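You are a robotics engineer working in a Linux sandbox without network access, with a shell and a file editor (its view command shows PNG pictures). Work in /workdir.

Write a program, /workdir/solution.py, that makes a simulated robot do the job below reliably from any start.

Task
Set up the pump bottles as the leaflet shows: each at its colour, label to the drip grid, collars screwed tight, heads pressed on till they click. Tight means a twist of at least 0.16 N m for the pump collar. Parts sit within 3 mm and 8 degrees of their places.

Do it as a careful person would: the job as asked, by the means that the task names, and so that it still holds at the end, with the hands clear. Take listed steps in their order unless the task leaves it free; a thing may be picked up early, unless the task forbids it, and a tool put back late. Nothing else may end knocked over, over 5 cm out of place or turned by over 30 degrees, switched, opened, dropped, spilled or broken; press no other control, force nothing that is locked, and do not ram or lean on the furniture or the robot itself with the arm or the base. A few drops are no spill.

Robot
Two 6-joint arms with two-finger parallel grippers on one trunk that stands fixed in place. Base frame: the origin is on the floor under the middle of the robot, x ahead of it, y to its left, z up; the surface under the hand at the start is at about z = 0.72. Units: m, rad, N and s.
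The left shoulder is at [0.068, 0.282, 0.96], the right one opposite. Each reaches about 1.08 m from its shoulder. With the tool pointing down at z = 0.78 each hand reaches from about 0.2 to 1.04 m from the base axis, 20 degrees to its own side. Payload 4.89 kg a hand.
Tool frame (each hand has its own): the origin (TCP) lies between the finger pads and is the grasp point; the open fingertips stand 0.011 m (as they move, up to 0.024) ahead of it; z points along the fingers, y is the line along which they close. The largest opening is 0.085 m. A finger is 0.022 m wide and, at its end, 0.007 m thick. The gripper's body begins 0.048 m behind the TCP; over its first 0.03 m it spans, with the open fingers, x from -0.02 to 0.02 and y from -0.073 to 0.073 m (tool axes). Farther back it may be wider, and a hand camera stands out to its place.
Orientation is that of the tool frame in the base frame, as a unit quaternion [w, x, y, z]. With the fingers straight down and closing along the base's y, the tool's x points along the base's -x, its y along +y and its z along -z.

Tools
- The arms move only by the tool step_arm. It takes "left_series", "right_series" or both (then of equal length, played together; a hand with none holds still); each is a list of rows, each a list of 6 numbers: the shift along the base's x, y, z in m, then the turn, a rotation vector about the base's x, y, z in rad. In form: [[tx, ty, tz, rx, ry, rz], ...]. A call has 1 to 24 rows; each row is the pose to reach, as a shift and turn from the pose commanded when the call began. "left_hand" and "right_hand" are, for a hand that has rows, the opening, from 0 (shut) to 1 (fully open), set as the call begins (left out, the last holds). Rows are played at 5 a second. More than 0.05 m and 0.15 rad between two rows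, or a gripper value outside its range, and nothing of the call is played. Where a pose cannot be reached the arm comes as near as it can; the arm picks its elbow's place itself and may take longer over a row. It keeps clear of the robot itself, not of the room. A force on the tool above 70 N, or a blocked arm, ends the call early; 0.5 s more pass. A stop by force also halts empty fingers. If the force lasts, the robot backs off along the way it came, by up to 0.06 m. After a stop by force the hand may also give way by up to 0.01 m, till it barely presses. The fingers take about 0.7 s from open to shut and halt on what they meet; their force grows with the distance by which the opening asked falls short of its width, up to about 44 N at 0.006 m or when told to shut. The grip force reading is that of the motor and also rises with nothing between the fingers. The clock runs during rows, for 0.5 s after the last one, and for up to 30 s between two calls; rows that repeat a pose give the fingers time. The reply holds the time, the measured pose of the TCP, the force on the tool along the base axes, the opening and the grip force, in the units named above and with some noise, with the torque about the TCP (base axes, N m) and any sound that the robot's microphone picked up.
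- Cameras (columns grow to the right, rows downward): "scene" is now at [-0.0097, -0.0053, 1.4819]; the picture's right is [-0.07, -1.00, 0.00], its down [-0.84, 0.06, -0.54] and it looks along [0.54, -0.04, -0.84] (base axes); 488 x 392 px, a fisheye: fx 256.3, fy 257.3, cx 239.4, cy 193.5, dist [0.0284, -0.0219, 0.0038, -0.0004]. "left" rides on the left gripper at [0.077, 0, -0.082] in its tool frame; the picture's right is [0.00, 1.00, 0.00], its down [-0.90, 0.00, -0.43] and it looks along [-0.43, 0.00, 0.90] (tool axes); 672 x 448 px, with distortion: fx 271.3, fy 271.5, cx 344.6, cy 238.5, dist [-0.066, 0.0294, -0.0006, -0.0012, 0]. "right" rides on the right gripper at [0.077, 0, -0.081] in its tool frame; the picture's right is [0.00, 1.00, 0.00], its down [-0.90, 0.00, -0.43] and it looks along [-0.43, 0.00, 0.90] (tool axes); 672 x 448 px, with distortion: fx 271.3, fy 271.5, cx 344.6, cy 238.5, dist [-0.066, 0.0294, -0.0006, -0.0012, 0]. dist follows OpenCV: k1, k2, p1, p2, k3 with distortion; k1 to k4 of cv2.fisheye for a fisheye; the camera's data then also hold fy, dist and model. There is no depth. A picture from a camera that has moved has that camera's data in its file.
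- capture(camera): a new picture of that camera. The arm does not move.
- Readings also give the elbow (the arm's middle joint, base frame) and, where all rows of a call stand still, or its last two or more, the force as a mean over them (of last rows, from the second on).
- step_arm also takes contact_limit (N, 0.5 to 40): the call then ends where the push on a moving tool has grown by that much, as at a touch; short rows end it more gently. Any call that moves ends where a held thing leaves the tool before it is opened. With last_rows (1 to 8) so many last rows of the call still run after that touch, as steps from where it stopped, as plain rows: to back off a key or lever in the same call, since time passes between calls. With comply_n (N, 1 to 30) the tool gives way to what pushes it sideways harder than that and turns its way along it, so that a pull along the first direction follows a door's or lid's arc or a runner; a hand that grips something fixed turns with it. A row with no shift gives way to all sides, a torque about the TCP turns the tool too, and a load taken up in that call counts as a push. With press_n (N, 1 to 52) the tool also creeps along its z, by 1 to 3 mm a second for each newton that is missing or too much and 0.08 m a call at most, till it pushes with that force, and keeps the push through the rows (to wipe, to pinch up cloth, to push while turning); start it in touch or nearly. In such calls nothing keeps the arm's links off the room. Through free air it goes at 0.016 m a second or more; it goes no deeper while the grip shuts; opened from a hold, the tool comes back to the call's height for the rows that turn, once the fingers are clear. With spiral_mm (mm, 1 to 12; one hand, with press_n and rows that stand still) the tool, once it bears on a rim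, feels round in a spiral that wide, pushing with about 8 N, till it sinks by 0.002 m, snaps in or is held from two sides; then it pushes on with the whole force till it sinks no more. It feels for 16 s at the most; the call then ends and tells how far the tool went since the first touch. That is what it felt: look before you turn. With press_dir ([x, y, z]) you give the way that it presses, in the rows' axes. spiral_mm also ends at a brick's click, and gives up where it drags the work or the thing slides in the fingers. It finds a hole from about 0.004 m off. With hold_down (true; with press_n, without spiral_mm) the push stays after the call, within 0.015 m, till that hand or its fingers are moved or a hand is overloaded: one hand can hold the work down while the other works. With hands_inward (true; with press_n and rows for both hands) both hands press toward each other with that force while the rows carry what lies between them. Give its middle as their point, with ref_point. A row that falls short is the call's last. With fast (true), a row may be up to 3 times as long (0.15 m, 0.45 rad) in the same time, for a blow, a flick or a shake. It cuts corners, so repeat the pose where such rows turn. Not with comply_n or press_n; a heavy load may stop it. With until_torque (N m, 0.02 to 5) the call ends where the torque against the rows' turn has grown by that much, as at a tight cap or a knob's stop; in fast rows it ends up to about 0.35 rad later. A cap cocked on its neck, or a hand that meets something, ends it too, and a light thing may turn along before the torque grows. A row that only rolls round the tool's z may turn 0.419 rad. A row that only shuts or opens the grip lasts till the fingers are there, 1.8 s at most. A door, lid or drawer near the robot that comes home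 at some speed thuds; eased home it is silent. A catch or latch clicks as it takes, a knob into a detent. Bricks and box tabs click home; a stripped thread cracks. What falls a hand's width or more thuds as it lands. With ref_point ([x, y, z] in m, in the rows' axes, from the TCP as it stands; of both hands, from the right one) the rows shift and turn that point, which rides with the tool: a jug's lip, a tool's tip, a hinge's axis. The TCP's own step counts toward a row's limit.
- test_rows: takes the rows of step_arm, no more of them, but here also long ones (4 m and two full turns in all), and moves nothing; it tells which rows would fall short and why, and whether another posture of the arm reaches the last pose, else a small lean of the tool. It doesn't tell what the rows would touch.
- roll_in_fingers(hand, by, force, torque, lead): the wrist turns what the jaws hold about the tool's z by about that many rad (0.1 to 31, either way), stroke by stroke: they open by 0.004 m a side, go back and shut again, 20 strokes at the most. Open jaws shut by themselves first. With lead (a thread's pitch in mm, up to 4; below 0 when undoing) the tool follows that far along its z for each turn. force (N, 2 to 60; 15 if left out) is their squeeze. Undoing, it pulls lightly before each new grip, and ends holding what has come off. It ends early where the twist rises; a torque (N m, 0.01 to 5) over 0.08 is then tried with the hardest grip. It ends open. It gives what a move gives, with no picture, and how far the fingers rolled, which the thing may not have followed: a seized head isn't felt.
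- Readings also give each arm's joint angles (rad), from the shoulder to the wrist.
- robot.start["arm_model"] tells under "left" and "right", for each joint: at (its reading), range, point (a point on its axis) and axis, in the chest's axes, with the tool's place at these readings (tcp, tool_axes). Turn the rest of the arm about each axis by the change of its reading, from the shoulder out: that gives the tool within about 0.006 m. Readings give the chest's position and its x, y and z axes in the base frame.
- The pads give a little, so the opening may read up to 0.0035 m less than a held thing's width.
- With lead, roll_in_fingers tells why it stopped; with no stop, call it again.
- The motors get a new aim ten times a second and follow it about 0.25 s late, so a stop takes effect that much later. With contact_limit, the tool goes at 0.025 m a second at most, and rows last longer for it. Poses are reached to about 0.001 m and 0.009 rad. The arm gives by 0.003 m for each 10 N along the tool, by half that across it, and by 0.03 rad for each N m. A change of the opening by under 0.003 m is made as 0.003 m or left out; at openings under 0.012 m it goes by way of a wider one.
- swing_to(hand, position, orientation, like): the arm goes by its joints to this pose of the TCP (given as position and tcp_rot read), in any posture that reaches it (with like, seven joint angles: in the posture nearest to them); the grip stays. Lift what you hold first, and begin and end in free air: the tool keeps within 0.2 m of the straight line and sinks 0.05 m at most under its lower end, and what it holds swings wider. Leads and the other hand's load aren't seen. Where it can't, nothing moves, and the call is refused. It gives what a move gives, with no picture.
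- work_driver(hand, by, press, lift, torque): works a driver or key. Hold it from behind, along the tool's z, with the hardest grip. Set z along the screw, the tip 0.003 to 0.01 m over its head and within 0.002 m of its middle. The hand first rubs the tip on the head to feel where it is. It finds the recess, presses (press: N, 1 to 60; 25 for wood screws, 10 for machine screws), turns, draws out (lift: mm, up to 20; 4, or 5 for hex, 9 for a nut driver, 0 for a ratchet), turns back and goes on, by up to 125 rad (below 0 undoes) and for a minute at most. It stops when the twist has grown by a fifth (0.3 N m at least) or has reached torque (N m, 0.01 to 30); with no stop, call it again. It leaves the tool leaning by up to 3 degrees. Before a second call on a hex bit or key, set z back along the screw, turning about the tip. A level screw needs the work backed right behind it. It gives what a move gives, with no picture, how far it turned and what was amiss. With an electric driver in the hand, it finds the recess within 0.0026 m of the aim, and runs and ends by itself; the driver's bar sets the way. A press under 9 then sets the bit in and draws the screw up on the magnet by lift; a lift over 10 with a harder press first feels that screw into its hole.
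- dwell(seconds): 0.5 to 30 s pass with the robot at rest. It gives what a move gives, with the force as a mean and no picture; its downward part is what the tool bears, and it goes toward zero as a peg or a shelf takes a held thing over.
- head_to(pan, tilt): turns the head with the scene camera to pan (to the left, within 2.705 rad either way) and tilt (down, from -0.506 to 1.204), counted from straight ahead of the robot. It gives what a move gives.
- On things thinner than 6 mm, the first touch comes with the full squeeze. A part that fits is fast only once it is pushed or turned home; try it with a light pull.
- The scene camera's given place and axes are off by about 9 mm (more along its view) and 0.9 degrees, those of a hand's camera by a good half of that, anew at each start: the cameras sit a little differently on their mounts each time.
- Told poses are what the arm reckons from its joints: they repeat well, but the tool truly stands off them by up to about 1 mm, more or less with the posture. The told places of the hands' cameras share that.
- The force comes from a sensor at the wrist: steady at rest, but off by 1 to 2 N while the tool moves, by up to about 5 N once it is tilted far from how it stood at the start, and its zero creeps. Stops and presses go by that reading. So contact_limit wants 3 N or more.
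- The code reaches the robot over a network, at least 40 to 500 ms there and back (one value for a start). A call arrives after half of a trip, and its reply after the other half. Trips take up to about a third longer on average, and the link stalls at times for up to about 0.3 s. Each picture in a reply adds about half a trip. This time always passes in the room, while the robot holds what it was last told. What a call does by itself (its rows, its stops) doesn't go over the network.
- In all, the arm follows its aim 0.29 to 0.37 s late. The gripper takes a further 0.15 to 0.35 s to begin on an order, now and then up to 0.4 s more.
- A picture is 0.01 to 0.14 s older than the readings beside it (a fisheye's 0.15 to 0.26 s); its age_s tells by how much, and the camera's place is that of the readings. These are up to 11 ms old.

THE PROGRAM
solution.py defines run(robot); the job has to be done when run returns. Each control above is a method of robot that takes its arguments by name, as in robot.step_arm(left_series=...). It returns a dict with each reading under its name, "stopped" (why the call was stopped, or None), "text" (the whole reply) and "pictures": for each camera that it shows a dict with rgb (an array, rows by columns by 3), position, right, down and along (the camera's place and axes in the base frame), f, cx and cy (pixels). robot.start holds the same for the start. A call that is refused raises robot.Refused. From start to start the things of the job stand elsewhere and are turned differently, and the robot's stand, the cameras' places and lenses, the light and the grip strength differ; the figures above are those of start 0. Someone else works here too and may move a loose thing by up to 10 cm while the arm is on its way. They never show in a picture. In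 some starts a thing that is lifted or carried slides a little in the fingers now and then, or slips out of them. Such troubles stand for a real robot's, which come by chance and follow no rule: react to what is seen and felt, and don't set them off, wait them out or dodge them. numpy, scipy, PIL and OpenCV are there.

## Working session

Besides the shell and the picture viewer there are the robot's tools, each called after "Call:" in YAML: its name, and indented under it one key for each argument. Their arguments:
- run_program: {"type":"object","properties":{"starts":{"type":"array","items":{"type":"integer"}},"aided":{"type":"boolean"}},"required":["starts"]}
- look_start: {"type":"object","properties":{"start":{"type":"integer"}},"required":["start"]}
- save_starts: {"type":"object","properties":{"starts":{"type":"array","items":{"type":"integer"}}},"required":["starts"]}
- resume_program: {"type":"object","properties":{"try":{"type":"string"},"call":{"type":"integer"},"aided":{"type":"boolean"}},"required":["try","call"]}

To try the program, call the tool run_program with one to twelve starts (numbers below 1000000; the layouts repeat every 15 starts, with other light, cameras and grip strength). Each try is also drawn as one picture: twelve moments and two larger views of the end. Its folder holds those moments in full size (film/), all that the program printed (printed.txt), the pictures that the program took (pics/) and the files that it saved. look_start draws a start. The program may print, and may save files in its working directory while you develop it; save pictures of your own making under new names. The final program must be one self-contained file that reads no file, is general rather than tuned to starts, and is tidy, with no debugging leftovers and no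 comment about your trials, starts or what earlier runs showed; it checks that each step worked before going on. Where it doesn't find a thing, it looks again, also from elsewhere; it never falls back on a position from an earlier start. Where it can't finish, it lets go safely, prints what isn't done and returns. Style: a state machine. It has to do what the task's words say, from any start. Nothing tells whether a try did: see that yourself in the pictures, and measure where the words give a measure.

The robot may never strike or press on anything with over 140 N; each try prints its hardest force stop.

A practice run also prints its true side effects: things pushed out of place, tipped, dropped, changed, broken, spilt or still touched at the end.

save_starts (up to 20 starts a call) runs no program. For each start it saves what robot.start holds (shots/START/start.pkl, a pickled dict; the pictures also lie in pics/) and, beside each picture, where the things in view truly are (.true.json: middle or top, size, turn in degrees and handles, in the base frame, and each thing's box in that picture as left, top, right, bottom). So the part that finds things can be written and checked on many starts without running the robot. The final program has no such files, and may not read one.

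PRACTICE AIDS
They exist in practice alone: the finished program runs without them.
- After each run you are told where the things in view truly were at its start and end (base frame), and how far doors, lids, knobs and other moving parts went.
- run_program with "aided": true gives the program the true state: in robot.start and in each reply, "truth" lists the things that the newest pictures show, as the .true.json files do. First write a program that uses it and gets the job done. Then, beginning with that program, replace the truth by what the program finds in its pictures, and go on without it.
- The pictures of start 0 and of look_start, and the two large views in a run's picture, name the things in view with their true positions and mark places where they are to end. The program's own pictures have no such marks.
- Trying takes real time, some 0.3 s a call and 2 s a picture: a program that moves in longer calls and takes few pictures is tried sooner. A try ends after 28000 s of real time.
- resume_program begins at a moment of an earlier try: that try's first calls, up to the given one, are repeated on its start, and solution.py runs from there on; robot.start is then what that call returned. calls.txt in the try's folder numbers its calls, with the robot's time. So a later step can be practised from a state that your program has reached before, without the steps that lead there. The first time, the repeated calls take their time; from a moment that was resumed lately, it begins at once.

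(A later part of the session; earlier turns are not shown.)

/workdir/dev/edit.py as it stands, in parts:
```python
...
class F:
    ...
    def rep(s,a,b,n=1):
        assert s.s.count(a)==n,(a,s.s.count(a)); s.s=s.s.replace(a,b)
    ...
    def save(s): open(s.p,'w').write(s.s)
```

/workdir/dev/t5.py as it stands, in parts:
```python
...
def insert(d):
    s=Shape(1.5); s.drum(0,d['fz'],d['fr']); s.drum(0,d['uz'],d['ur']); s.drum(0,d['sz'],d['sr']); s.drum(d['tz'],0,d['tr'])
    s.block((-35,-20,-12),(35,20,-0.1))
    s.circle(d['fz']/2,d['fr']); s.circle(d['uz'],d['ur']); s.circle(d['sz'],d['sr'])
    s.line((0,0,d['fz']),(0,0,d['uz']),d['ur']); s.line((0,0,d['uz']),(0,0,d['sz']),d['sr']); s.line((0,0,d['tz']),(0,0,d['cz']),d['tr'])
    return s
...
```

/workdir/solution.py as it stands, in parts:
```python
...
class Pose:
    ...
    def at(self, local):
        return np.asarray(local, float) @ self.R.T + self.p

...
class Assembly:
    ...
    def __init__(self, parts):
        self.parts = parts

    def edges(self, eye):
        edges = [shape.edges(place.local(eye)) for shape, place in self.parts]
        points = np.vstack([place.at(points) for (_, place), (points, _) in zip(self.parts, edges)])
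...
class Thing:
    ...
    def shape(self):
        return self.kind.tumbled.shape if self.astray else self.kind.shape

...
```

```bash
cd /workdir; sed -n 1,400p src/f_job.py
```

```text
# ----------------------------------------------------------------------------------------------
# How each kind of thing is taken, and where it goes
# ----------------------------------------------------------------------------------------------

@dataclass(eq=False)
class Kind:
    """Lengths are in mm and angles in degrees; of several choices the first are liked best."""
    name: str
    shape: Shape
    look: Look
    tumbled: Tumbled
    period: float           # the turn after which it looks the same
    width: float            # between the pads
    tips: tuple             # how far above its origin the fingertips stay: low, or high enough for a tray's rim
    headings: tuple         # of the tool, in the thing's frame
    lift: float             # how far it is drawn straight up
    entry: float            # how far above its seat it begins to go on or in
    loose_at: float = 0     # how far above its seat it may stop while it isn't fastened
    tilts: tuple = (0, 5, -5, 10, -10, 15, 20, 25, 30, 35, 40)

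    def grip(self, heading=90, tilt=0, tips=None):
        """The tool's pose in the thing's frame."""
        axes, slope = tool_axes(heading * DEG, tilt * DEG), np.sin(tilt * DEG)
        point = EZ * ((tips or self.tips[0]) + 11 * abs(slope)) + turn(EZ * heading * DEG) @ EX * 9 * slope
        return Pose(point * MM - axes[:, 2] * fingertip(self.width * MM), axes)

    def spins(self, step):
        """The turns, in its own frame, after which it looks the same."""
        return [Pose().spun(spin * DEG) for spin in np.arange(0, 360, max(self.period, step))]

    def rolled(self, pose):
        """The poses that look different to which it can roll between the pads."""
        return [pose @ Pose().spun(spin * DEG) for spin in (range(-40, 41, 10) if self.period == 360 else (0,))]

    def turned_like(self, pose, other):
        """Of the poses that look the same, the one that is turned most like the other."""
        change = (other.inverse() @ pose).yaw
        return pose @ Pose().spun(wrap(change, self.period * DEG) - change)


ROUND = 0.01
GRID_KIND = Kind("drip grid", GRID, GRID_LOOK, GRID_TUMBLED, period=180, width=36, tips=(7, 11.7), headings=(180,),
                 lift=30, entry=4.6)
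BOTTLE_KINDS = {colour: Kind(f"{colour} bottle", BOTTLE, bottle_look(colour), bottle_tumbled(colour), period=360, width=24,
                             tips=(99.5,), headings=(130, 115, 145, 100, 160, 85, 175, 70, 190, 45, 215), lift=30,
                             entry=STAND_TOP - STAND_FLOOR, tilts=tuple(range(20, 66, 5))) for colour in COLOURS}
INSERT_KIND = Kind("insert", INSERT, INSERT_LOOK, INSERT_TUMBLED, period=ROUND, width=14, tips=(4.5,), headings=(90,),
                   lift=95, entry=84)
COLLAR_KIND = Kind("collar", COLLAR_TOP, COLLAR_LOOK, COLLAR_TUMBLED, period=ROUND, width=32, tips=(3, 11.9),
                   headings=(90,), lift=25, entry=STEM_TOP - COLLAR_SEAT, loose_at=THREAD_START - COLLAR_SEAT)
HEAD_KIND = Kind("head", HEAD, HEAD_LOOK, HEAD_TUMBLED, period=360, width=21, tips=(2, 12.5),
                 headings=(90, 75, 105, 60, 120), lift=25, entry=STEM_TOP - HEAD_SEAT, loose_at=5)
KINDS = (GRID_KIND, *BOTTLE_KINDS.values(), INSERT_KIND, COLLAR_KIND, HEAD_KIND)


@dataclass(eq=False)
class Thing:
    kind: Kind
    pose: Pose
    astray: bool = False    # it doesn't stand upright on a floor
    views: tuple = ()       # in which it was last seen from near

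    @property
    def shape(self):
        return self.kind.tumbled.shape if self.astray else self.kind.shape

    @property
    def middle(self):
        return self.pose.at(self.shape.middle)

    def fit(self, views, screens):
        if self.astray:
            return self.kind.tumbled.fit(self.pose, views, screens)
        return fit_shape(self.kind.look.shape, self.pose, views, standing(self.pose, height=2 * MM), screens=screens)


@dataclass(eq=False)
class Step:
    """One thing to be put in its place. The place is in the stand's frame, the seat is that far above it (mm)."""
    name: str
    kind: Kind
    place: Pose
    height: float = 0.0
    fastened: bool = False
    done: bool = False

    @property
    def seat(self):
        return self.place.raised(self.height * MM)


def leaflet_steps(tab_colours):
    pockets = {colour: Pose(np.array([x, POCKET_Y, STAND_FLOOR]) * MM) for colour, x in zip(tab_colours, POCKET_X)}
    steps = [Step("drip grid in its frame", GRID_KIND, Pose(np.array([0, GRID_Y, STAND_FLOOR]) * MM))]
    steps += [Step(f"{colour} bottle at its tab", BOTTLE_KINDS[colour], place) for colour, place in pockets.items()]
    for kind, height, how in ((INSERT_KIND, BOTTLE_HEIGHT, "in"), (COLLAR_KIND, COLLAR_SEAT, "tight on"),
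                              (HEAD_KIND, HEAD_SEAT, "clicked onto")):
        steps += [Step(f"{kind.name} {how} the {colour} bottle", kind, place, height) for colour, place in pockets.items()]
    return steps


LYING, UPTURNED = 50 * DEG, 130 * DEG     # the leans from which a thing counts as such
RIGHTING_TILTS = (45, 60, 30, -60, -45, -75)


def gape(width):
    """The opening with which the fingers come and go."""
    return width + 9 * MM


def lowest(shape, pose):
    return pose.at(shape.skin)[:, 2].min()


@dataclass(eq=False)
class Plan:
    """A way to take a thing."""
    cost: float
    pose: Pose          # of the thing, turned as it will be seated
    grip: Pose          # the tool's pose in the thing's frame
    width: float        # between the pads
    rest: Pose = None   # how it is to stand on a floor, if it can't go straight to its seat
    room: float = None  # around the hand as it takes the thing

    @property
    def take(self):
        return self.pose @ self.grip


class Planner:
    """Chooses how to take one kind of thing to a seat, among these obstacles and not at the shunned poses."""

    def __init__(self, kind, seat, obstacles, shunned):
        self.kind, self.seat, self.shunned = kind, seat, shunned
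        self.trays = [pose for shape, pose in obstacles if shape is TRAY]
        self.points = np.vstack([pose.at(shape.skin) for shape, pose in obstacles])

    def clearance(self, width, tool):
        """The least room, up to 20 mm, that the hand and the wrist have on the way to a pose and from it."""
        gripper, joints = gripper_shape(round(gape(width), 3), True), Posture(tool).joints
        points = self.points[self.points[:, 2] > lowest(gripper, tool)]
        rooms = [min(cdist(points, joints).min(initial=1), joints[:, 2].min() - TRAY_Z) - JOINT_RADIUS,
                 tool.at(gripper.skin[gripper.skin[:, 2] < -15 * MM])[:, 2].min() - TRAY_Z]
        points = points[np.linalg.norm(points - tool.p, axis=1) < 0.2]
        way = (tool, backed(tool, 0.03), backed(tool, 0.06), tool.raised(0.04))
        return min(rooms + [-gripper.depth(pose.local(points)).max(initial=-20 * MM) for pose in way])

    def usual_ways(self, pose):
        """Grips with which a thing that is about upright goes straight to its seat."""
        kind = self.kind
        for (h, heading), (t, tilt), (k, tips) in itertools.product(*map(enumerate, (kind.headings, kind.tilts, kind.tips))):
            for spin in kind.spins(15):
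                yield Plan(0.4 * h + 0.5 * t + 6 * k, pose @ spin, kind.grip(heading, tilt, tips), kind.width * MM)

    def righting_ways(self, pose):
        """Grips with which a thing that lies can be stood up, or one that stands on its head laid down."""
        tips = self.kind.tips[:1]
        if pose.lean > UPTURNED:
            yield from self.ways(pose, {30: -60, -60: 30}, tips)
        elif self.kind is not INSERT_KIND:
            yield from self.ways(pose, {tilt: tilt for tilt in RIGHTING_TILTS}, tips)
        else:
            for plan in self.ways(pose, {tilt: tilt for tilt in RIGHTING_TILTS}, tips):
                yield from (Plan(plan.cost, pose @ spin, spin.inverse() @ plan.grip, plan.width) for spin in self.kind.spins(30))

    def shifting_ways(self, pose):
        """Grips with which a thing can only be moved, as it is, to where there is more room."""
        kind = self.kind
        if LYING < pose.lean < UPTURNED:
            tilts = {tilt + side: tilt for tilt in (0, 15, 30, -15, -30, 40, 50) for side in (-90, 90)}
            yield from self.ways(pose, tilts, np.arange(kind.tips[0], kind.shape.low[2] / MM, -30))
        elif kind is not INSERT_KIND:
            yield from self.ways(pose, {tilt: tilt for tilt in (0, 15, 30)}, kind.tips)

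    def ways(self, pose, tilts, all_tips):
        """Grips on a thing in any pose. The tilts lead from the tool's tilt on the thing to that at putting it down."""
        kind, shape = self.kind, self.kind.tumbled.shape
        frame, headings = upturned(shape) if pose.lean > UPTURNED else Pose(), range(0, 360, 15)
        if LYING < pose.lean < UPTURNED:
            level = np.arctan2(pose.R[2, 1], pose.R[2, 0]) / DEG
            headings = [level + aside for aside in (0, 180, -25, 25, 155, 205)] + [0, 90, 180, 270]
        corners = lattice((-11, 11), (-20, 20), fingertip(kind.width * MM) / MM) * MM
        for heading, (t, tilt), tips in itertools.product(headings, enumerate(tilts), all_tips):
            take = pose @ frame @ kind.grip(heading, tilt, tips)
            take = take.raised(max(lowest(shape, pose) + 1.5 * MM - take.at(corners)[:, 2].min(), 0))
            if take.R[2, 2] < -0.3 and reachable(take, 0):
                for grip, width in self.pinch(pose.inverse() @ take):
                    rest = Pose(R=tool_axes(0, tilts[tilt] * DEG)) @ grip.inverse()
                    rest = rest.shifted(-np.r_[rest.at(shape.middle)[:2], lowest(shape, rest)])
                    awkward = rest.at(shape.middle)[2] + np.linalg.norm(grip.p - shape.middle) / 3
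                    yield Plan(0.3 * t + 10 * abs(take.R[2, 1]) + awkward / (5 * MM), pose, grip, width, rest)

    def pinch(self, grip):
        """The grip centred on what lies between the pads, and the width of that; nothing if they can't hold it."""
        tip = fingertip(self.kind.width * MM) / MM
        points = lattice(np.arange(-11, 12, 2), np.arange(-40, 40, 0.5), tip - np.arange(0, 30, 1.5)) * MM
        met = points[self.kind.tumbled.shape.depth(grip.at(points)) > -0.25 * MM]
        if len(met):
            first, last = (met[np.abs(met[:, 1] - y) < 0.7 * MM].mean(0) for y in (met[:, 1].min(), met[:, 1].max()))
            width = np.ptp(met[:, 1])
            if (self.kind.width - 1.5) * MM < width < 50 * MM and unit(last - first)[1] > 0.95:
                yield grip @ Pose(EY * (first + last) / 2), width

    def best(self, ways):
        """The best of the ways that the arm can follow, with room for the hand, or None."""
        kind, plans = self.kind, []
        for plan in ways:
            take = plan.take
            if reachable(take, kind.lift * MM) and (plan.rest or reachable(self.seat @ plan.grip, (kind.entry + 10) * MM)):
                plan.cost += abs(Posture(take).roll)
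                plan.cost += 4 * sum(take.distance(other) < 4 * MM and take.angle(other) < 0.4 for other in self.shunned)
                plans.append(plan)
        while plans:
            plan = min(plans, key=lambda plan: plan.cost)
            if plan.room is None:
                plan.room = self.clearance(plan.width, plan.take)
                plan.cost += max(12 - plan.room / MM, 0) ** 2 / 8
                if plan.room > 0:
                    continue
            elif self.layby(plan) if plan.rest else self.clearance(plan.width, self.seat @ plan.grip) > 1 * MM:
                return plan
            plans.remove(plan)
        return None

    def onward(self, pose):
        """The best way to bring the thing from this pose to its seat, or nearer to standing upright."""
        return self.best(self.usual_ways(pose) if pose.lean < LYING else self.righting_ways(pose))

    def plan(self, pose):
        return self.onward(pose) or self.best(self.shifting_ways(pose))

    def layby(self, plan):
        """A pose in a tray in which the thing can be put down and from which it can be taken again, or None."""
        spots = np.reshape([tray.at(lattice((-70, -35, 0, 35, 70), (-90, -45, 0, 45, 90), 4) * MM)
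                            for tray in self.trays], (-1, 3))
        choices = []
        for spot, room in zip(spots, cdist(spots[:, :2], self.points[:, :2]).min(1)):
            for pose in (Pose.upright(*spot, yaw * DEG) @ plan.rest for yaw in range(0, 360, 30)):
                put = pose @ plan.grip
                if room > 40 * MM and reachable(put, 0.1):
                    cost = 8 * np.linalg.norm(spot - SHOULDER) - 25 * min(room, 0.08) + 0.3 * abs(Posture(put).roll)
                    choices.append((cost, pose))
        for _, pose in sorted(choices, key=lambda choice: choice[0])[:120]:
            if self.clearance(plan.width, pose @ plan.grip) > 6 * MM and self.onward(pose):
                return pose
        return None


# ----------------------------------------------------------------------------------------------
# The job
# ----------------------------------------------------------------------------------------------

DOWN = [0, 0, -1]
CLEAR_Z = 1.08                  # of the TCP, above everything on the table
TABLE_CIRCLE = (0.7, 0.1), 0.6  # the part of the table that the arm can serve
MOST_VISITS = 12                # of one state for one step
SEEN = 0.42                     # the share of a thing's edges that tells that it is at its seat
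TIGHT = 0.27                    # N m, with a margin over the twist that is asked
STROKE_END = 2.6                # of the wrist's last joint, either way


class State(enum.Enum):
    PARK = enum.auto()
    SURVEY = enum.auto()
    CALIBRATE = enum.auto()
    TAKE_STOCK = enum.auto()
    CHOOSE = enum.auto()
    LOOK_AROUND = enum.auto()
    APPROACH = enum.auto()
    GRASP = enum.auto()
    SET_DOWN = enum.auto()
    CARRY = enum.auto()
    SEAT = enum.auto()
    VERIFY = enum.auto()
    TIGHTEN = enum.auto()
    ALIGN = enum.auto()
    PRESS = enum.auto()
    RECOVER = enum.auto()
    INSPECT = enum.auto()
    GIVE_UP = enum.auto()
    DONE = enum.auto()


class Job:
    """Each state has the method of its name, which returns the next state."""

    def __init__(self, robot):
        self.robot, self.arm = robot, Arm(robot, "left")
        self.visits = Counter()
        self.views = []         # of the last survey
        self.stand = None       # its pose
        self.furniture = []     # shapes and poses of the trays and the leaflet
        self.holes = []         # of the rack: where inserts were seen to hang, the latest first
        self.loose = []         # the things that lie about
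        self.steps = []
        self.step = None        # the one in hand
        self.thing = None       # the thing for that step
        self.plan = None        # how that thing is taken
        self.holding = False
        self.shunned = []       # poses of the tool at which a grasp failed

    def run(self):
        state = State.PARK
        while state is not State.DONE:
            self.visits[state] += 1
            if self.visits[state] > MOST_VISITS:
                state = State.GIVE_UP
            try:
                state = getattr(self, state.name.lower())()
            except (Stopped, self.robot.Refused) as trouble:
                print(f"Interrupted in {state.name}: {trouble}")
                state = State.DONE if state is State.GIVE_UP else State.RECOVER
        undone = [step.name for step in self.steps if not step.done] if self.steps else ["all; the stand wasn't found"]
        print("Not done: " + "; ".join(undone) if undone else "The pump bottles are set up.")

    # ---- what is known

    def assembly(self):
        """The stand with all that is in its place."""
        return Assembly([(STAND, Pose())] + [(step.kind.shape, step.seat) for step in self.steps if step.done])

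    def rack(self):
        """Its shape and pose, once both its outer holes are known."""
        return [(RACK, Pose.upright(*(a + b) / 2, np.arctan2(*(b - a)[1::-1])))
                for a, b in itertools.combinations(self.holes, 2) if abs(np.linalg.norm(a - b) / MM - RACK_SPAN) < 4][:1]

    def around(self):
        """The shapes and poses of what isn't part of the stand, without the thing being worked on."""
        return self.furniture + self.rack() + [(thing.shape, thing.pose) for thing in self.loose if thing is not self.thing]

    def obstacles(self):
        return [(shape, self.stand @ place) for shape, place in self.assembly().parts] + self.around()

    def load(self):
        return [(self.thing.shape, self.arm.pose @ self.plan.grip.inverse())] if self.holding else []

    def planner(self):
        return Planner(self.step.kind, self.stand @ self.step.seat, self.obstacles(), self.shunned)

    def safe_height(self, tool):
        """The height of the TCP at which the hand and its load pass over what stands on their way to a pose."""
        way, top = np.linspace(self.arm.pose.p, tool.p, 12), TRAY_Z + BOTTLE_HEIGHT * MM
        for shape, pose in self.obstacles():
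            points = pose.at(shape.skin)
            if shape is LEAFLET:
                points = points[cdist(points[:, :2], way[:, :2]).min(1) < 0.1]
            top = points[:, 2].max(initial=top)
        carried = [(gripper_shape(0.03, True), Pose())] + [(shape, self.plan.grip.inverse()) for shape, _ in self.load()]
        return top + 25 * MM - min(lowest(shape, Pose(R=at.R) @ place) for at in (tool, self.arm.pose) for shape, place in carried)

    def over(self, tool):
        """The pose at the safe height, or where it is if that is higher, as far as the arm reaches."""
        return within_reach(tool.raised(max(self.safe_height(tool) - tool.p[2], 0)))

    def travel(self, goal, **options):
        self.arm.travel(goal, self.safe_height(goal), **options)

    def still_holding(self):
        return abs(self.arm.opening - self.plan.width) < 4 * MM

    def missing(self, kind):
        """How many things of a kind are needed and not known."""
        return sum(step.kind is kind and not step.done for step in self.steps) - sum(thing.kind is kind for thing in self.loose)

    def search(self, kind, views, centre, radius, fallen=False):
        """Add the missing things of a kind that stand within a circle, and on request those that have fallen there."""
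        if not self.missing(kind):
            return
        fits = find(kind.look, views, centre, radius, self.obstacles())
        found = [(fit.support + 0.1, Thing(kind, fit.pose)) for fit in fits]
        if fallen and sum(fit.support > 0.8 for fit in fits) < self.missing(kind):
            fits = kind.tumbled.find(views, centre, radius, self.obstacles(), hints=[fit.pose for fit in fits])
            found += [(fit.support, Thing(kind, fit.pose, astray=True)) for fit in fits]
            found.sort(key=lambda rated: -rated[0])
        for _, thing in found:
            if self.missing(kind) and all(np.linalg.norm(other.middle - thing.middle) > 15 * MM for other in self.loose):
                self.loose.append(thing)
                if kind is INSERT_KIND and not thing.astray:
                    self.holes.insert(0, thing.pose.p)

    def follow_stand(self, view):
        """Bring the stand's pose up to date; tells whether it was seen."""
        look, hiding = replace(STAND_LOOK, shape=self.assembly(), support=0.5), self.around() + self.load()
        fits = [fit_shape(look.shape, self.stand, [view], standing(self.stand), screens=hiding)]
        if fits[0].support < 0.76 or fits[0].count < 150:
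            fits = find(look, [view], self.stand.p, 0.15, hiding, hints=[fits[0].pose])
        if fits:
            self.stand = Pose.upright(*fits[0].pose.p, fits[0].pose.yaw)
        return bool(fits)

    def follow_load(self, view):
        """Bring the grip up to date: the thing may have slid, swung or rolled between the pads."""
        (shape, held), = self.load()
        ahead, across, along = self.arm.pose.R.T
        pads = self.arm.pose.at(EZ * 18 * MM)

        def fit(pose, play, reaches):
            return fit_shape(shape, pose, [view], [
```

```bash
cd /workdir; sed -n 400,800p src/f_job.py
```

```text
            return fit_shape(shape, pose, [view], [
                slide(ahead, max(play, 0.7) * MM), slide(across, 0.5 * MM), slide(along, play * MM),
                swing(across, pads, 1.5 * play * DEG), swing(ahead, pads, 0.3 * DEG),
                swing(pose.R[:, 2], pose.p, 5 * DEG)], reaches)

        def best_near(poses):
            return max((fit(pose, *search) for pose in poses for search in ((0.7, (5, 3, 2, 1.5)), (2.5, (9, 6, 4, 2, 1.5)))),
                       key=lambda other: other.support)

        best, moved = fit(held, 0.25, (3, 2, 1.5)), best_near(self.thing.kind.rolled(held))
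        if moved.support > best.support + 0.08:
            best = moved
        if best.support < 0.65:
            swung = best_near(Pose(pads, turn(across * angle * DEG)) @ held.shifted(along * slip * MM - pads)
                              for angle in range(-48, 49, 8) for slip in (0, 4))
            swung = best_near(self.thing.kind.rolled(swung.pose))
            if swung.support > best.support + 0.15:
                best = swung
        if best.support > 0.4:
            self.plan.grip = best.pose.inverse() @ self.arm.pose

    def seat_in(self, step, view, screens):
        """Where a step's thing belongs; a bottle has a little play in its pocket."""
        place = self.stand @ step.place
        stack = [(other.kind.shape, Pose(EZ * other.height * MM)) for other in self.steps
                 if other.done and other.place is step.place and other is not step]
        if stack:
            others = [(shape, pose) for shape, pose in self.obstacles() if pose.level_distance(place) > 5 * MM]
            fit = fit_shape(Assembly(stack), place, [view], standing(place, 0.7 * MM, 0.2 * MM), (3, 2, 1.5),
                            others + screens)
            if fit.support > 0.5 and fit.pose.distance(place) < 2.5 * MM:
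                place = Pose(fit.pose.p, place.R)
        return place.raised(step.height * MM)

    def examine(self, step):
        """Look for a step's thing at or a little above its seat, from other sides too if need be."""
        kind, sightings = step.kind, []
        for heading in (90, 130, 50):
            above = Pose((self.stand @ step.seat).p, tool_axes(self.stand.yaw + heading * DEG))
            self.travel(self.over(above), opening=FULL_OPENING)
            view = self.arm.look()
            self.follow_stand(view)
            seat = self.stand @ step.seat
            seat = self.seat_in(step, view, [(kind.shape, seat), (kind.shape, seat.raised(kind.loose_at * MM))])
            hiding = [(shape, pose.raised(-1.2 * MM)) for shape, pose in self.obstacles()
                      if shape is not kind.shape or pose.distance(seat) > 5 * MM]
            for pose in (pose.raised(height * MM) for pose in kind.rolled(seat) for height in (0, 4.5, 9)):
                freedoms = standing(pose, 0.2 * MM, 3 * MM) + [swing(axis, pose.p, 0.5 * DEG) for axis in (EX, EY)]
                sightings.append((seat, fit_shape(kind.shape, pose, [view], freedoms, screens=hiding)))
            if max(fit.support for _, fit in sightings) > 0.55:
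                break
        return max(sightings, key=lambda sighting: sighting[1].evidence)

    # ---- getting to know the table

    def park(self):
        spare = Arm(self.robot, "right")
        spare.move(spare.pose.raised(1.1 - spare.pose.p[2]), Pose((0.35, -0.55, 1.1), spare.pose.R))
        return State.SURVEY

    def survey(self):
        """Take pictures of the whole table, each time from other places, and find the stand in them."""
        aside = (0, 10, -8)[(self.visits[State.SURVEY] - 1) % 3]
        self.views = []
        for radius, tilt, bearings in ((0.58, 0, (5, -25, -55)), (0.78, 15, (-55, -25, 5))):
            for bearing in (np.array(bearings) + aside) * DEG:
                point = (*(SHOULDER + turn(EZ * bearing) @ EX * radius)[:2], CLEAR_Z)
                self.arm.travel(Pose(point, tool_axes(bearing, tilt * DEG)), CLEAR_Z,
                                opening=None if self.holding else FULL_OPENING)
                self.views.append(self.arm.look())
                self.views[-1].screens += self.load()
        look, freedoms = replace(STAND_LOOK, shape=self.assembly()), standing if self.steps else adrift
        fits = [fit for view in self.views for fit in find(look, [view], *TABLE_CIRCLE, freedoms=freedoms)]
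        if not fits:
            return State.SURVEY
        pose = max(fits, key=lambda fit: fit.evidence).pose
        self.stand = Pose.upright(*pose.p[:2], TABLE_Z, pose.yaw)
        return State.CALIBRATE if not self.steps else State.CARRY if self.holding else State.TAKE_STOCK

    def calibrate(self):
        """Look at the stand from several sides to learn how the camera sits, and read its tabs."""
        close = []
        for heading, tilt in ((160, 0), (90, 25), (25, 0), (90, -10)):
            middle = self.stand.at(EZ * 25 * MM)
            self.travel(self.arm.vantage(middle, self.stand.yaw + heading * DEG, tilt * DEG, 0.24))
            close.append(self.arm.look())
        fit = calibrate_mount(self.views + close, self.stand)
        if fit.support < 0.65:
            return State.SURVEY
        self.stand, self.arm.mount = fit.pose, close[0].mount
        tabs = self.stand.at(np.array(TABS) * MM)
        self.steps = leaflet_steps(max(itertools.permutations(COLOURS), key=lambda colours: sum(
            view.feature(colour, tab).sum() for view in close for colour, tab in zip(colours, tabs))))
        return State.TAKE_STOCK

    def take_stock(self):
        """Find all else in the survey's pictures; at a second try also what has fallen."""
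        self.loose, self.thing = [], None
        self.furniture = [(look.shape, fit.pose) for look, number in ((TRAY_LOOK, 2), (LEAFLET_LOOK, 1))
                          for fit in find(look, self.views, *TABLE_CIRCLE)[:number]]
        for kind in KINDS:
            self.search(kind, self.views, *TABLE_CIRCLE)
        if self.step is None and self.visits[State.TAKE_STOCK] == 1 and any(map(self.missing, KINDS)):
            return State.SURVEY
        for kind in KINDS:
            self.search(kind, self.views, *TABLE_CIRCLE, fallen=True)
        return State.CHOOSE

    def look_around(self):
        """It isn't known where or how the thing lies: look at its last known place from three sides."""
        kind, middle = self.thing.kind, np.r_[self.thing.middle[:2], TABLE_Z + 30 * MM]
        self.loose, self.thing = [thing for thing in self.loose if thing is not self.thing], None
        bearing = Posture(Pose(middle, tool_axes(0))).bearing + (0, 25, -25)[(self.visits[State.LOOK_AROUND] - 1) % 3] * DEG
        views = []
        for aside in (-100, 0, 100):
            self.travel(self.over(self.arm.vantage(middle, bearing + aside * DEG, 0, 0.28)), opening=FULL_OPENING)
            views.append(self.arm.look())
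        self.follow_stand(min(views, key=lambda view: view.camera.level_distance(self.stand)))
        self.search(kind, views, middle, 0.24, fallen=True)
        for thing in self.loose:
            if not thing.views and np.linalg.norm((thing.middle - middle)[:2]) < 0.08:
                thing.views = views
        return State.CHOOSE

    # ---- taking a thing to its place

    def choose(self):
        """Take the leaflet's next step with the nearest thing that it can use, or first with one that has fallen."""
        waiting = [step for step in self.steps if not step.done]
        if not waiting:
            return State.INSPECT
        pairs = [(step, thing) for step in waiting for thing in self.loose
                 if thing.kind is step.kind and step.kind.shape is waiting[0].kind.shape]
        if not pairs:
            return State.SURVEY
        self.step, self.thing = min(pairs, key=lambda pair: np.linalg.norm(pair[1].pose.p - SHOULDER) - pair[1].astray)
        return State.APPROACH

    def approach(self):
        """Hover over the thing and see whether it is still there."""
        thing, kind = self.thing, self.thing.kind
        if thing.astray and not thing.views:
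            return State.LOOK_AROUND
        self.plan = self.planner().plan(thing.pose)
        if self.plan is None:
            print(f"No way to take the {kind.name} where it is.")
            return State.SURVEY
        pose, take = self.plan.pose, self.plan.take
        self.travel(within_reach(backed(take, max(self.safe_height(take) - take.p[2], 0.04))), opening=gape(self.plan.width))
        if thing.astray:
            thing.pose = pose
            return State.GRASP
        thing.views = [self.arm.look()]
        fits = find(kind.look, thing.views, pose.p, 0.13, self.obstacles(), hints=[pose])
        if not fits:
            return State.LOOK_AROUND
        thing.pose = kind.turned_like(min((fit.pose for fit in fits), key=pose.distance), pose)
        return State.GRASP if thing.pose.distance(pose) < 6 * MM and thing.pose.angle(pose) < 12 * DEG else State.APPROACH

    def grasp(self):
        """Look again from just above the thing; then come down, shut the fingers and lift it."""
        arm, thing, kind, plan = self.arm, self.thing, self.thing.kind, self.plan
        take = thing.pose @ plan.grip
        free = arm.move(backed(take, 0.03), stride=8 * MM, contact_limit=5)
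        view = arm.look()
        near, both = (thing.fit(views, self.obstacles()) for views in ([view], [*thing.views, view]))
        thing.views = ()
        if free and near.support > 0.5 and both.support > 0.5 and both.pose.distance(thing.pose) < 6 * MM:
            thing.pose = kind.turned_like(both.pose, thing.pose)
            sag = min((z - thing.pose.p[2] for z in kind.look.floors), key=abs)
            thing.pose = thing.pose.raised(0.7 * sag if abs(sag) < 1.5 * MM and not thing.astray else 0)
            take = thing.pose @ plan.grip
            free = arm.move(take, stride=4 * MM, contact_limit=5)
            if free:
                plan.grip = thing.pose.inverse() @ arm.pose
                arm.set_fingers(0)
                self.holding = self.still_holding()
                if self.holding:
                    arm.move(arm.pose.raised(kind.lift * MM), stride=15 * MM, rest=0)
                    return State.CARRY
                arm.set_fingers(gape(plan.width))
        if not free:
            self.shunned.append(take)
        arm.move(backed(arm.pose, 0.04))
        return State.APPROACH

    def set_down(self):
        """Turn a fallen thing up and put it into a tray, from where it can be taken the usual way."""
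        arm, thing, plan = self.arm, self.thing, self.plan
        layby = self.planner().layby(plan)
        if layby is None:
            return State.GIVE_UP
        self.travel(self.over(layby @ plan.grip))
        before = plan.grip
        self.follow_load(arm.look())
        if plan.grip.angle(before) > 8 * DEG:
            return State.SET_DOWN
        put = layby @ plan.grip
        arm.move(put.raised(0.02))
        free_push = arm.push
        arm.move(put.raised(-5 * MM), stride=2 * MM, contact_limit=4)
        arm.ease(free_push)
        arm.set_fingers(gape(plan.width))
        self.holding, thing.pose, thing.astray = False, layby, layby.lean > 10 * DEG
        arm.move(backed(arm.pose, 0.04), stride=0.01)
        return State.APPROACH

    def carry(self):
        """Bring the thing high over its seat and see whether the stand is still there."""
        if self.plan.rest:
            return State.SET_DOWN
        self.travel(self.over(self.stand @ self.step.seat @ self.plan.grip))
        if not self.still_holding():
            return State.RECOVER
        view, before = self.arm.look(), self.stand
        self.follow_load(view)
        if not self.follow_stand(view):
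            return State.SURVEY
        return State.SEAT if self.stand.distance(before) < 15 * MM else State.CARRY

    def seat(self):
        """Line the thing up just over its seat, lower it until it touches, and let go if it is in."""
        arm, kind = self.arm, self.step.kind
        arm.move((self.stand @ self.step.seat @ self.plan.grip).raised((kind.entry + 10) * MM))
        view, before = arm.look(), self.stand
        self.follow_load(view)
        if not self.follow_stand(view) or self.stand.distance(before) > 6 * MM:
            return State.CARRY
        seat = self.seat_in(self.step, view, self.load())
        put = seat @ self.plan.grip
        arm.move(put.raised((kind.entry + 3) * MM), stride=4 * MM)
        free_push = arm.push

        def stands_proud(height=kind.loose_at):
            return (arm.pose.p[2] - put.p[2]) / MM > height + 2

        if kind.entry > 20:
            arm.move(put.raised((kind.loose_at + 6) * MM), stride=4 * MM, rest=0, contact_limit=4)
        if not arm.reply["stopped"]:
            arm.move(put.raised(-3 * MM), stride=2 * MM, contact_limit=4)
        if stands_proud() and self.visits[State.SEAT] > 1 and self.still_holding():
            arm.rest(press_n=8, press_dir=DOWN, spiral_mm=2)
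        if kind is HEAD_KIND and not stands_proud(kind.entry):
            for force in (12, 20):
                if not self.step.fastened:
                    arm.rest(6, press_n=force, press_dir=DOWN)
                    self.step.fastened = arm.heard_click
        if not self.still_holding():
            return State.RECOVER
        if stands_proud():
            arm.move(arm.pose.raised(put.p[2] + (kind.entry + 10) * MM - arm.pose.p[2]), stride=10 * MM)
            return State.SEAT
        arm.ease(free_push)
        arm.set_fingers(gape(self.plan.width))
        self.holding = self.thing.astray = False
        return State.VERIFY

    def verify(self):
        """Look at what was done. A collar or a head is never taken off again: the bottle would come with it."""
        step, kind = self.step, self.step.kind
        self.arm.move(backed(self.arm.pose, 0.04), stride=0.02, rest=0)
        seat, fit = self.examine(step)
        if fit.support < SEEN:
            self.thing.pose, step.fastened = seat, False
            return State.LOOK_AROUND
        pose = self.thing.pose = kind.turned_like(fit.pose, seat)
        down = pose.p[2] + pose.lean * kind.shape.high[0] < seat.p[2] + 3.5 * MM
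        if kind is HEAD_KIND and abs(wrap(pose.yaw - seat.yaw)) > 4.5 * DEG:
            self.thing.pose = Pose.upright(*seat.p[:2], pose.p[2], pose.yaw)
            return State.ALIGN
        if kind.loose_at:
            if not (step.fastened and down):
                self.thing.pose, step.fastened = seat.raised(pose.p[2] - seat.p[2]), False
                return State.TIGHTEN if kind is COLLAR_KIND else State.PRESS
        elif not down or pose.level_distance(seat) > 2.2 * MM or pose.angle(seat) > 6 * DEG:
            return State.APPROACH
        step.done = True
        self.loose.remove(self.thing)
        self.visits.clear()
        self.shunned.clear()
        return State.CHOOSE

    # ---- fastening

    def tighten(self):
        """Run the collar down in strokes with a light grip, slowly near its seat, then twist it tight."""
        arm, collar = self.arm, self.thing.pose
        wide, light = 0.042, 0.030
        take = collar.raised(1 * MM) @ COLLAR_KIND.grip()
        arm.move(take.raised(0.03), opening=wide, rest=0)
        if not arm.move(take, stride=5 * MM, contact_limit=5):
            return State.VERIFY
        height = arm.pose.p[2]
        quick = (collar.p[2] - (self.stand @ self.step.seat).p[2] - 1.6 * MM) / THREAD_LEAD
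        turned = 0.0
        while turned < 36 and not self.step.fastened:
            arm.roll(STROKE_END - arm.wrist, height - arm.pose.p[2])
            arm.move(Pose((*take.p[:2], height), arm.pose.R))
            free_push, free_twist = arm.push, arm.twist
            arm.set_fingers(light)
            seated = False
            while not seated and arm.wrist > 0.2 - STROKE_END:
                start = arm.wrist
                angle = min(start + STROKE_END, quick - turned if turned < quick - 0.1 else 0.9)
                sink = angle * THREAD_LEAD + (1 * MM if arm.push - free_push < 2 else 0)
                ran = arm.roll(-angle, -sink, 0.4 if turned < quick - 0.1 else 0.04, until_torque=0.08)
                turned += start - arm.wrist
                seated = not ran or arm.twist - free_twist > 0.12
            if seated:
                self.step.fastened = self.twist_tight(free_push, free_twist)
                turned += 1
            height = arm.pose.p[2]
            arm.ease(free_push)
            arm.set_fingers(wide)
        return State.VERIFY

    def twist_tight(self, free_push, free_twist):
        """With the hardest grip, bearing down to steady the stand, turn in small steps; tells whether it is tight."""
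        arm = self.arm
        arm.set_fingers(0)
        arm.move(arm.pose.raised(-GIVE * np.clip(7 - arm.push + free_push, 0, 7)))
        for _ in range(25):
            twist = arm.twist - free_twist
            if twist > TIGHT or arm.wrist < -2.95:
                break
            arm.roll(-0.012 if twist > 0.1 else -0.02)
        return arm.twist - free_twist > TIGHT

    def align(self):
        """Turn the head on its stem until its spout faces the grid."""
        arm, head = self.arm, self.thing.pose
        take = head.raised(2 * MM) @ HEAD_KIND.grip()
        arm.move(take.raised(0.025), opening=gape(HEAD_KIND.width * MM))
        if arm.move(take, stride=4 * MM, contact_limit=5):
            arm.set_fingers(0)
            arm.roll(wrap(self.stand.yaw - head.yaw), pace=0.06, until_torque=0.15)
            arm.set_fingers(gape(HEAD_KIND.width * MM))
        return State.VERIFY

    def press(self):
        """Push the head home with the shut fingertips, harder and harder until it clicks."""
        arm, reach = self.arm, HEAD.high[2] + fingertip(0)
        touch = Pose(self.thing.pose.at(EZ * reach), tool_axes(self.stand.yaw + np.pi / 2))
        home = (self.stand @ self.step.seat).p[2] + reach
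        arm.move(touch.raised(0.025), rest=0)
        arm.move(touch.raised(6 * MM), opening=0, rest=5)
        free_push = arm.push
        arm.move(touch.raised(-4 * MM), stride=2 * MM, contact_limit=4)
        for force in (20, 30, 40, 52):
            if not self.step.fastened:
                arm.rest(6, press_n=force)
                self.step.fastened = arm.heard_click or arm.pose.p[2] < home + 1.5 * MM
        arm.ease(free_push)
        return State.VERIFY

    # ---- troubles and the end

    def recover(self):
        """After a stopped move: go on with what is still held, else see where it has got to."""
        arm = self.arm
        dropped = self.holding and not self.still_holding()
        if dropped:
            self.holding = False
            self.thing.pose = arm.pose @ self.plan.grip.inverse()
            if self.thing.pose.level_distance(self.stand @ self.step.seat) < 15 * MM:
                return State.VERIFY
        elif not self.holding and self.plan:
            arm.set_fingers(max(arm.opening, gape(self.plan.width)))
        arm.move(within_reach(arm.pose.raised(0.04)), stride=0.02)
        return State.CARRY if self.holding else State.LOOK_AROUND if dropped else State.SURVEY

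    def inspect(self):
        """See that the grid and the heads are still there, and take the hand away."""
        self.thing = None
        for step in self.steps:
            if step.kind in (GRID_KIND, HEAD_KIND) and self.examine(step)[1].support < SEEN:
                step.done = step.fastened = False
                return State.SURVEY
        self.arm.move(within_reach(self.arm.pose.raised(CLEAR_Z - self.arm.pose.p[2])))
        return State.DONE

    def give_up(self):
        """Put back what is held and take the hand away."""
        arm = self.arm
        if self.holding and self.still_holding():
            put = self.thing.pose @ self.plan.grip
            self.travel(put.raised(self.thing.kind.lift * MM))
            arm.move(put.raised(-4 * MM), stride=3 * MM, contact_limit=4)
        if self.plan:
            arm.set_fingers(max(arm.opening, gape(self.plan.width)))
        self.holding = False
        arm.move(backed(arm.pose, 0.04), within_reach(arm.pose.raised(max(CLEAR_Z - arm.pose.p[2], 0.04))))
        return State.DONE


def run(robot):
    Job(robot).run()
```

```bash
cd /workdir; cat dev/trace.py dev/drop1.py dev/mkdrop.sh build.sh dev/edit.py dev/seg.sh
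```

```text
# ---- development trace (not part of the final program)
import time as _time
_log=open('trace.txt','w')
def _say(*a): print(*a,file=_log,flush=True)
def _f(p): return '%s y%.1f l%.1f'%((p.p*1e3).round(1),p.yaw/DEG,p.lean/DEG)
_names={id(v):k for k,v in list(globals().items()) if isinstance(v,Shape)}
def _nm(s): return _names.get(id(s)) or _names[id(s.parts[0][0])]+'+%d'%(len(s.parts)-1)
_quiet=[0]; _fits=[]; _depth=[0]; _n=[0]; _job=[None]
_fit_shape,_find=fit_shape,find
def fit_shape(shape,pose,*a,**k):
    f=_fit_shape(shape,pose,*a,**k)
    if not _depth[0] and not (_quiet[0] and not isinstance(shape,Assembly)): _say('    fit',_nm(shape),'d',((f.pose.p-pose.p)*1e3).round(1),(turn_of(f.pose.R@pose.R.T)/DEG).round(1),'n',f.count,'s %.2f'%f.support)
    _fits.append(f)
    return f
def find(look,views,*a,**k):
    _depth[0]+=1; t=_time.process_time(); r=_find(look,views,*a,**k); _depth[0]-=1
    _say('    find',_nm(look.shape),'%.1fs'%(_time.process_time()-t),' | '.join('%s n%d s%.2f'%(_f(f.pose),f.count,f.support) for f in r)); return r
_step,_look=Arm.step,Arm.look
def _step2(s,rows,opening=None,**o):
    try: return _step(s,rows,opening,**dict(o))
    finally:
        _n[0]+=1; r=s.reply; extra=[l for l in r['text'].split('\n') if not l.startswith(('left_','right_','chest','head pan','clock','left joints','right joints'))]
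        _say('  #%d t%.0f'%(_n[0],r['clock']),'r%d'%len(rows),'' if opening is None else 'o=%.0f'%(opening*1e3),' '.join('%s=%s'%(k[:5],v) for k,v in o.items() if k!='press_dir'),(s.pose.p*1e3).round(1),'j%.2f'%s.wrist,'F',r[s.side+'_ft_force'],'Tz %.2f'%s.twist,'o%.1f'%(s.opening*1e3),' '.join(extra).replace('(left hand)','').replace('the force on the tool changed by as much as was asked','touch')[:150])
def _look2(s):
    _n[0]+=1; _say('  #%d look'%_n[0]); return _look(s)
Arm.step,Arm.look=_step2,_look2
_plan,_layby=Planner.plan,Planner.layby; _pd=[0]
def _tool(T): P=Posture(T); return 'heading %.0f tilt %.0f stretch %.3f roll %.2f'%(np.arctan2(-T.R[0,1],T.R[1,1])/DEG,np.sign(T.R[2,0])*-(np.pi-T.lean)/DEG,P.stretch,P.roll)
def _plan2(s,pose):
    t=_time.process_time(); _pd[0]+=1; p=_plan(s,pose); _pd[0]-=1
    if not _pd[0]: _say('    plan %.1fs'%(_time.process_time()-t),_f(pose),p and _tool(p.take)+' cost %.1f w %.1f'%(p.cost,p.width*1e3))
    return p
def _layby2(s,plan):
    t=_time.process_time(); _pd[0]+=1; p=_layby(s,plan); _pd[0]-=1
    if not _pd[0]: _say('    layby %.1fs'%(_time.process_time()-t),p and _f(p)+' '+_tool(p@plan.grip))
    return p
Planner.plan,Planner.layby=_plan2,_layby2
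_tfind=Tumbled.find; _recs=[]
import pickle as _pk
def _tfind2(s,views,centre,radius,screens,hints=()):
    _depth[0]+=1; t=_time.process_time(); r=_tfind(s,views,centre,radius,screens,hints); _depth[0]-=1
    _say('    tumbled',_nm(s.shape),'%.1fs'%(_time.process_time()-t),' | '.join('%s n%d s%.2f'%(_f(f.pose),f.count,f.support) for f in r))
    _recs.append(dict(call=_n[0],n=len(views),shape=_nm(s.shape),feature=s.feature,centre=centre,radius=radius,screens=[(_nm(a),b.p,b.R) for a,b in screens],hints=[(b.p,b.R) for b in hints],mount=(views[0].mount.p,views[0].mount.R),found=[(f.pose.p,f.pose.R,f.support) for f in r]))
    _pk.dump(_recs,open('tumbled.pkl','wb')); return r
Tumbled.find=_tfind2
def _wrap(name):
    m=getattr(Job,name)
    def w(s):
        _job[0]=s; _say(name.upper(),s.visits[State[name.upper()]],s.step.name if s.step else ''); return m(s)
    setattr(Job,name,w)
for _s in State:
    if _s is not State.DONE: _wrap(_s.name.lower())
_fl,_ex=Job.follow_load,Job.examine
def _fl2(s,view):
    _quiet[0]=1; _fits.clear(); a=s.load()[0][1]; _fl(s,view); b=s.load()[0][1]; _quiet[0]=0; T=s.arm.pose.R
    _say('    load',_nm(s.thing.shape),'d',((b.p-a.p)@T*1e3).round(1),(turn_of(b.R@a.R.T)@T/DEG).round(1),'n',_fits[0].count,'firm %.2f best %.2f'%(_fits[0].support,max(f.support for f in _fits)))
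def _ex2(s,step):
    _quiet[0]=1; seat,f=_ex(s,step); _quiet[0]=0; p=step.kind.turned_like(f.pose,seat)
    _say('    exam',_nm(step.kind.shape),'d',((p.p-seat.p)*1e3).round(1),(turn_of(p.R@seat.R.T)/DEG).round(1),'n',f.count,'s %.2f'%f.support); return seat,f
Job.follow_load,Job.examine=_fl2,_ex2


# ---- dev: let chosen things go once somewhere on their way, as if they had slipped out
_rng=[None]; _dropped=set(); _carry0,_give0=Job.carry,Job.give_up
def _carry(s):
    if _rng[0] is None: _rng[0]=np.random.default_rng(int(abs(s.stand.p[0])*1e7)%100000+SEED)
    rng=_rng[0]
    if s.step.name in _dropped or not any(k in s.step.name for k in DROP): return _carry0(s)
    _dropped.add(s.step.name)
    if rng.random()>SHARE: return _carry0(s)
    orig=Arm.step
    def step(a,rows,opening=None,**o):
        Arm.step=orig; rows=np.array(rows); k=int(rng.integers(0,max(len(rows)-4,1)))
        if k: orig(a,rows[:k])
        orig(a,rows[k:k+4]-(rows[k-1] if k else 0),opening=gape(s.plan.width))
        orig(a,np.zeros((1,6)),opening=0.0)
        _say('DROPPED at row',k,'of',len(rows)); raise Stopped('forced drop')
    Arm.step=step
    return _carry0(s)
def _give(s):
    _give0(s)
    if s.step is None or s.step.done: return State.DONE
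    waiting=[x for x in s.steps if not x.done]; step=s.step if s.step in waiting else waiting[0]
    _say('ABANDONED',step.name); print('ABANDONED',step.name)
    s.steps=[x for x in s.steps if x is not step and not (x.place is step.place and not x.done)]
    s.visits.clear(); s.shunned.clear(); return State.SURVEY
Job.carry,Job.give_up=_carry,_give
#!/bin/sh
# usage: mkdrop.sh "'grid','bottle at'" share seed [only]
cd /workdir; ./build.sh; cat dev/drop1.py >> solution.py; echo "DROP,SHARE,SEED=($1,),$2,$3" >> solution.py
[ -n "$4" ] && cat >> solution.py <<EE
_steps0=leaflet_steps
def leaflet_steps(c): return _steps0(c)[:$4]
EE
python3 -m py_compile solution.py
#!/bin/sh
cd /workdir; cat src/a_geom.py src/b_shapes.py src/c_view.py src/d_search.py src/e_arm.py src/f_job.py > solution.py
[ "$1" = final ] || cat dev/trace.py >> solution.py
python3 -m py_compile solution.py && wc -l solution.py
import re
class F:
    def __init__(s,p): s.p='/workdir/src/'+p; s.s=open(s.p).read()
    def rep(s,a,b,n=1):
        assert s.s.count(a)==n,(a,s.s.count(a)); s.s=s.s.replace(a,b)
    def method(s,name,new):
        m=re.search(r'(    @staticmethod\n|    @property\n)?    def %s\(.*?(?=\n    def |\n    @|\n    # ----|\n\ndef |\n\n@|\n\n[A-Zc])'%name,s.s,re.S); assert m,name
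        s.s=s.s[:m.start()]+new+s.s[m.end()+(0 if new else 1):]
    def func(s,name,new):
        m=re.search(r'^def %s\(.*?(?=\n\n\n)'%name,s.s,re.S|re.M); assert m,name
        s.s=s.s[:m.start()]+new.rstrip('\n')+s.s[m.end():]
    def save(s): open(s.p,'w').write(s.s)
#!/bin/sh
# seg.sh RUN 'start regex' [n-th match] [lines]
awk -v pat="$2" -v n="${3:-1}" '$0~pat{c++} c>=n' runs/$1/trace.txt | sed 's/; the commanded.*//; s/stopped in row [0-9]* : //' | cut -c1-${5:-150} | head -${4:-50}
```

```bash
cd /workdir; python3 - <<'E'
import sys; sys.path.insert(0,'dev')
from edit import F
f=F('b_shapes.py')
f.rep("""        self.parts = parts

""","""        self.parts = parts
        self.middle = np.mean([place.at(shape.middle) for shape, place in parts], 0)

""")
f.save()
E
dev/mkdrop.sh "'grid','bottle at'" 1 0 4; python3 -m pyflakes solution.py 2>/dev/null | head
```

```text
1915 solution.pyTraceback (most recent call last):
  File "<stdin>", line 4, in <module>
  File "/workdir/dev/edit.py", line 5, in rep
    assert s.s.count(a)==n,(a,s.s.count(a)); s.s=s.s.replace(a,b)
           ^^^^^^^^^^^^^^^
AssertionError: ('        self.parts = parts\n\n', 0)
```

Call:
run_program:
  starts: [16]

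```text
start 16: the program crashed; ended at 26 s after 13 calls; force stops 0; side effects: none; picture: runs/022_start16/film.png
truly, at the start (base frame, m): bamboo bottle stand middle [0.684, 0.075, 0.74], turned -117.0 degrees; teal bottle middle [0.966, 0.251, 0.781], turned -134.0 degrees; pump insert middle [0.603, -0.136, 0.786], turned -135.0 degrees; orange bottle middle [0.916, 0.199, 0.781], turned -134.0 degrees; pump insert middle [0.557, -0.182, 0.786], turned -135.0 degrees; purple bottle middle [1.016, 0.304, 0.781], turned -134.0 degrees; pump insert middle [0.511, -0.228, 0.786], turned -135.0 degrees; drip grid middle [0.905, 0.334, 0.731], turned 44.0 degrees; pump collar middle [0.542, -0.071, 0.732], turned -135.0 degrees; pump head middle [0.485, -0.014, 0.733], turned -135.0 degrees; pump collar middle [0.494, -0.119, 0.732], turned -135.0 degrees; pump head middle [0.437, -0.062, 0.733], turned -135.0 degrees; pump collar middle [0.445, -0.167, 0.732], turned -135.0 degrees; pump head middle [0.389, -0.111, 0.733], turned -135.0 degrees; pump parts tray middle [0.497, -0.122, 0.766], turned -135.0 degrees; pump bottle leaflet middle [0.954, -0.131, 0.853], turned -128.0 degrees
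truly, at the end (base frame, m): bamboo bottle stand middle [0.684, 0.075, 0.74], turned -117.0 degrees; teal bottle middle [0.966, 0.251, 0.781], turned -134.0 degrees; pump insert middle [0.603, -0.136, 0.786], turned -135.0 degrees; orange bottle middle [0.916, 0.199, 0.781], turned -134.0 degrees; pump insert middle [0.557, -0.182, 0.786], turned -135.0 degrees; purple bottle middle [1.016, 0.304, 0.781], turned -134.0 degrees; pump insert middle [0.511, -0.228, 0.786], turned -135.0 degrees; drip grid middle [0.905, 0.334, 0.731], turned 44.0 degrees; pump collar middle [0.542, -0.071, 0.732], turned -135.0 degrees; pump head middle [0.485, -0.014, 0.733], turned -135.0 degrees; pump collar middle [0.494, -0.119, 0.732], turned -135.0 degrees; pump head middle [0.437, -0.062, 0.733], turned -135.0 degrees; pump collar middle [0.445, -0.167, 0.732], turned -135.0 degrees; pump head middle [0.389, -0.111, 0.733], turned -135.0 degrees; empty bottle tray middle [0.922, 0.293, 0.728], turned -134.0 degrees
Traceback (most recent call last):
  File "solution.py", line 1853, in run
    Job(robot).run()
    ~~~~~~~~~~~~~~^^
  File "solution.py", line 1368, in run
    state = getattr(self, state.name.lower())()
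  File "solution.py", line 1904, in w
    _job[0]=s; _say(name.upper(),s.visits[State[name.upper()]],s.step.name if s.step else ''); return m(s)
                                                                                                      ~^^^
  File "solution.py", line 1529, in survey
    fits = [fit for view in self.views for fit in find(look, [view], *TABLE_CIRCLE, freedoms=freedoms)]
                                                  ~~~~^^^^^^^^^^^^^^^^^^^^^^^^^^^^^^^^^^^^^^^^^^^^^^^^
  File "solution.py", line 1871, in find
    _depth[0]+=1; t=_time.process_time(); r=_find(look,views,*a,**k); _depth[0]-=1
                                            ~~~~~^^^^^^^^^^^^^^^^^^^
  File "solution.py", line 762, in find
    return distinct(fits, look.support, look.shape, look.spacing)
  File "solution.py", line 742, in distinct
    middle = fit.pose.at(shape.middle)
                         ^^^^^^^^^^^^
AttributeError: 'Assembly' object has no attribute 'middle'
```

```bash
cd /workdir; grep -n "class Assembly" -A8 src/b_shapes.py src/a_geom.py | head -20; python3 - <<'E'
import sys; sys.path.insert(0,'dev')
from edit import F
f=F('a_geom.py')
f.rep("""        self.parts = parts

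""","""        self.parts = parts
        self.middle = np.mean([place.at(shape.middle) for shape, place in parts], 0)

""")
f.save()
E
dev/mkdrop.sh "'grid','bottle at'" 1 0 4; grep -n "self.middle" solution.py; python3 -m pyflakes solution.py 2>&1 | head
```

```text
src/a_geom.py:248:class Assembly:
src/a_geom.py-249-    """Shapes that move as one, each with its pose in their common frame."""
src/a_geom.py-250-
src/a_geom.py-251-    def __init__(self, parts):
src/a_geom.py-252-        self.parts = parts
src/a_geom.py-253-
src/a_geom.py-254-    def edges(self, eye):
src/a_geom.py-255-        edges = [shape.edges(place.local(eye)) for shape, place in self.parts]
src/a_geom.py-256-        points = np.vstack([place.at(points) for (_, place), (points, _) in zip(self.parts, edges)])
1916 solution.py
253:        self.middle = np.mean([place.at(shape.middle) for shape, place in parts], 0)
python3.13: No module named pyflakes
```

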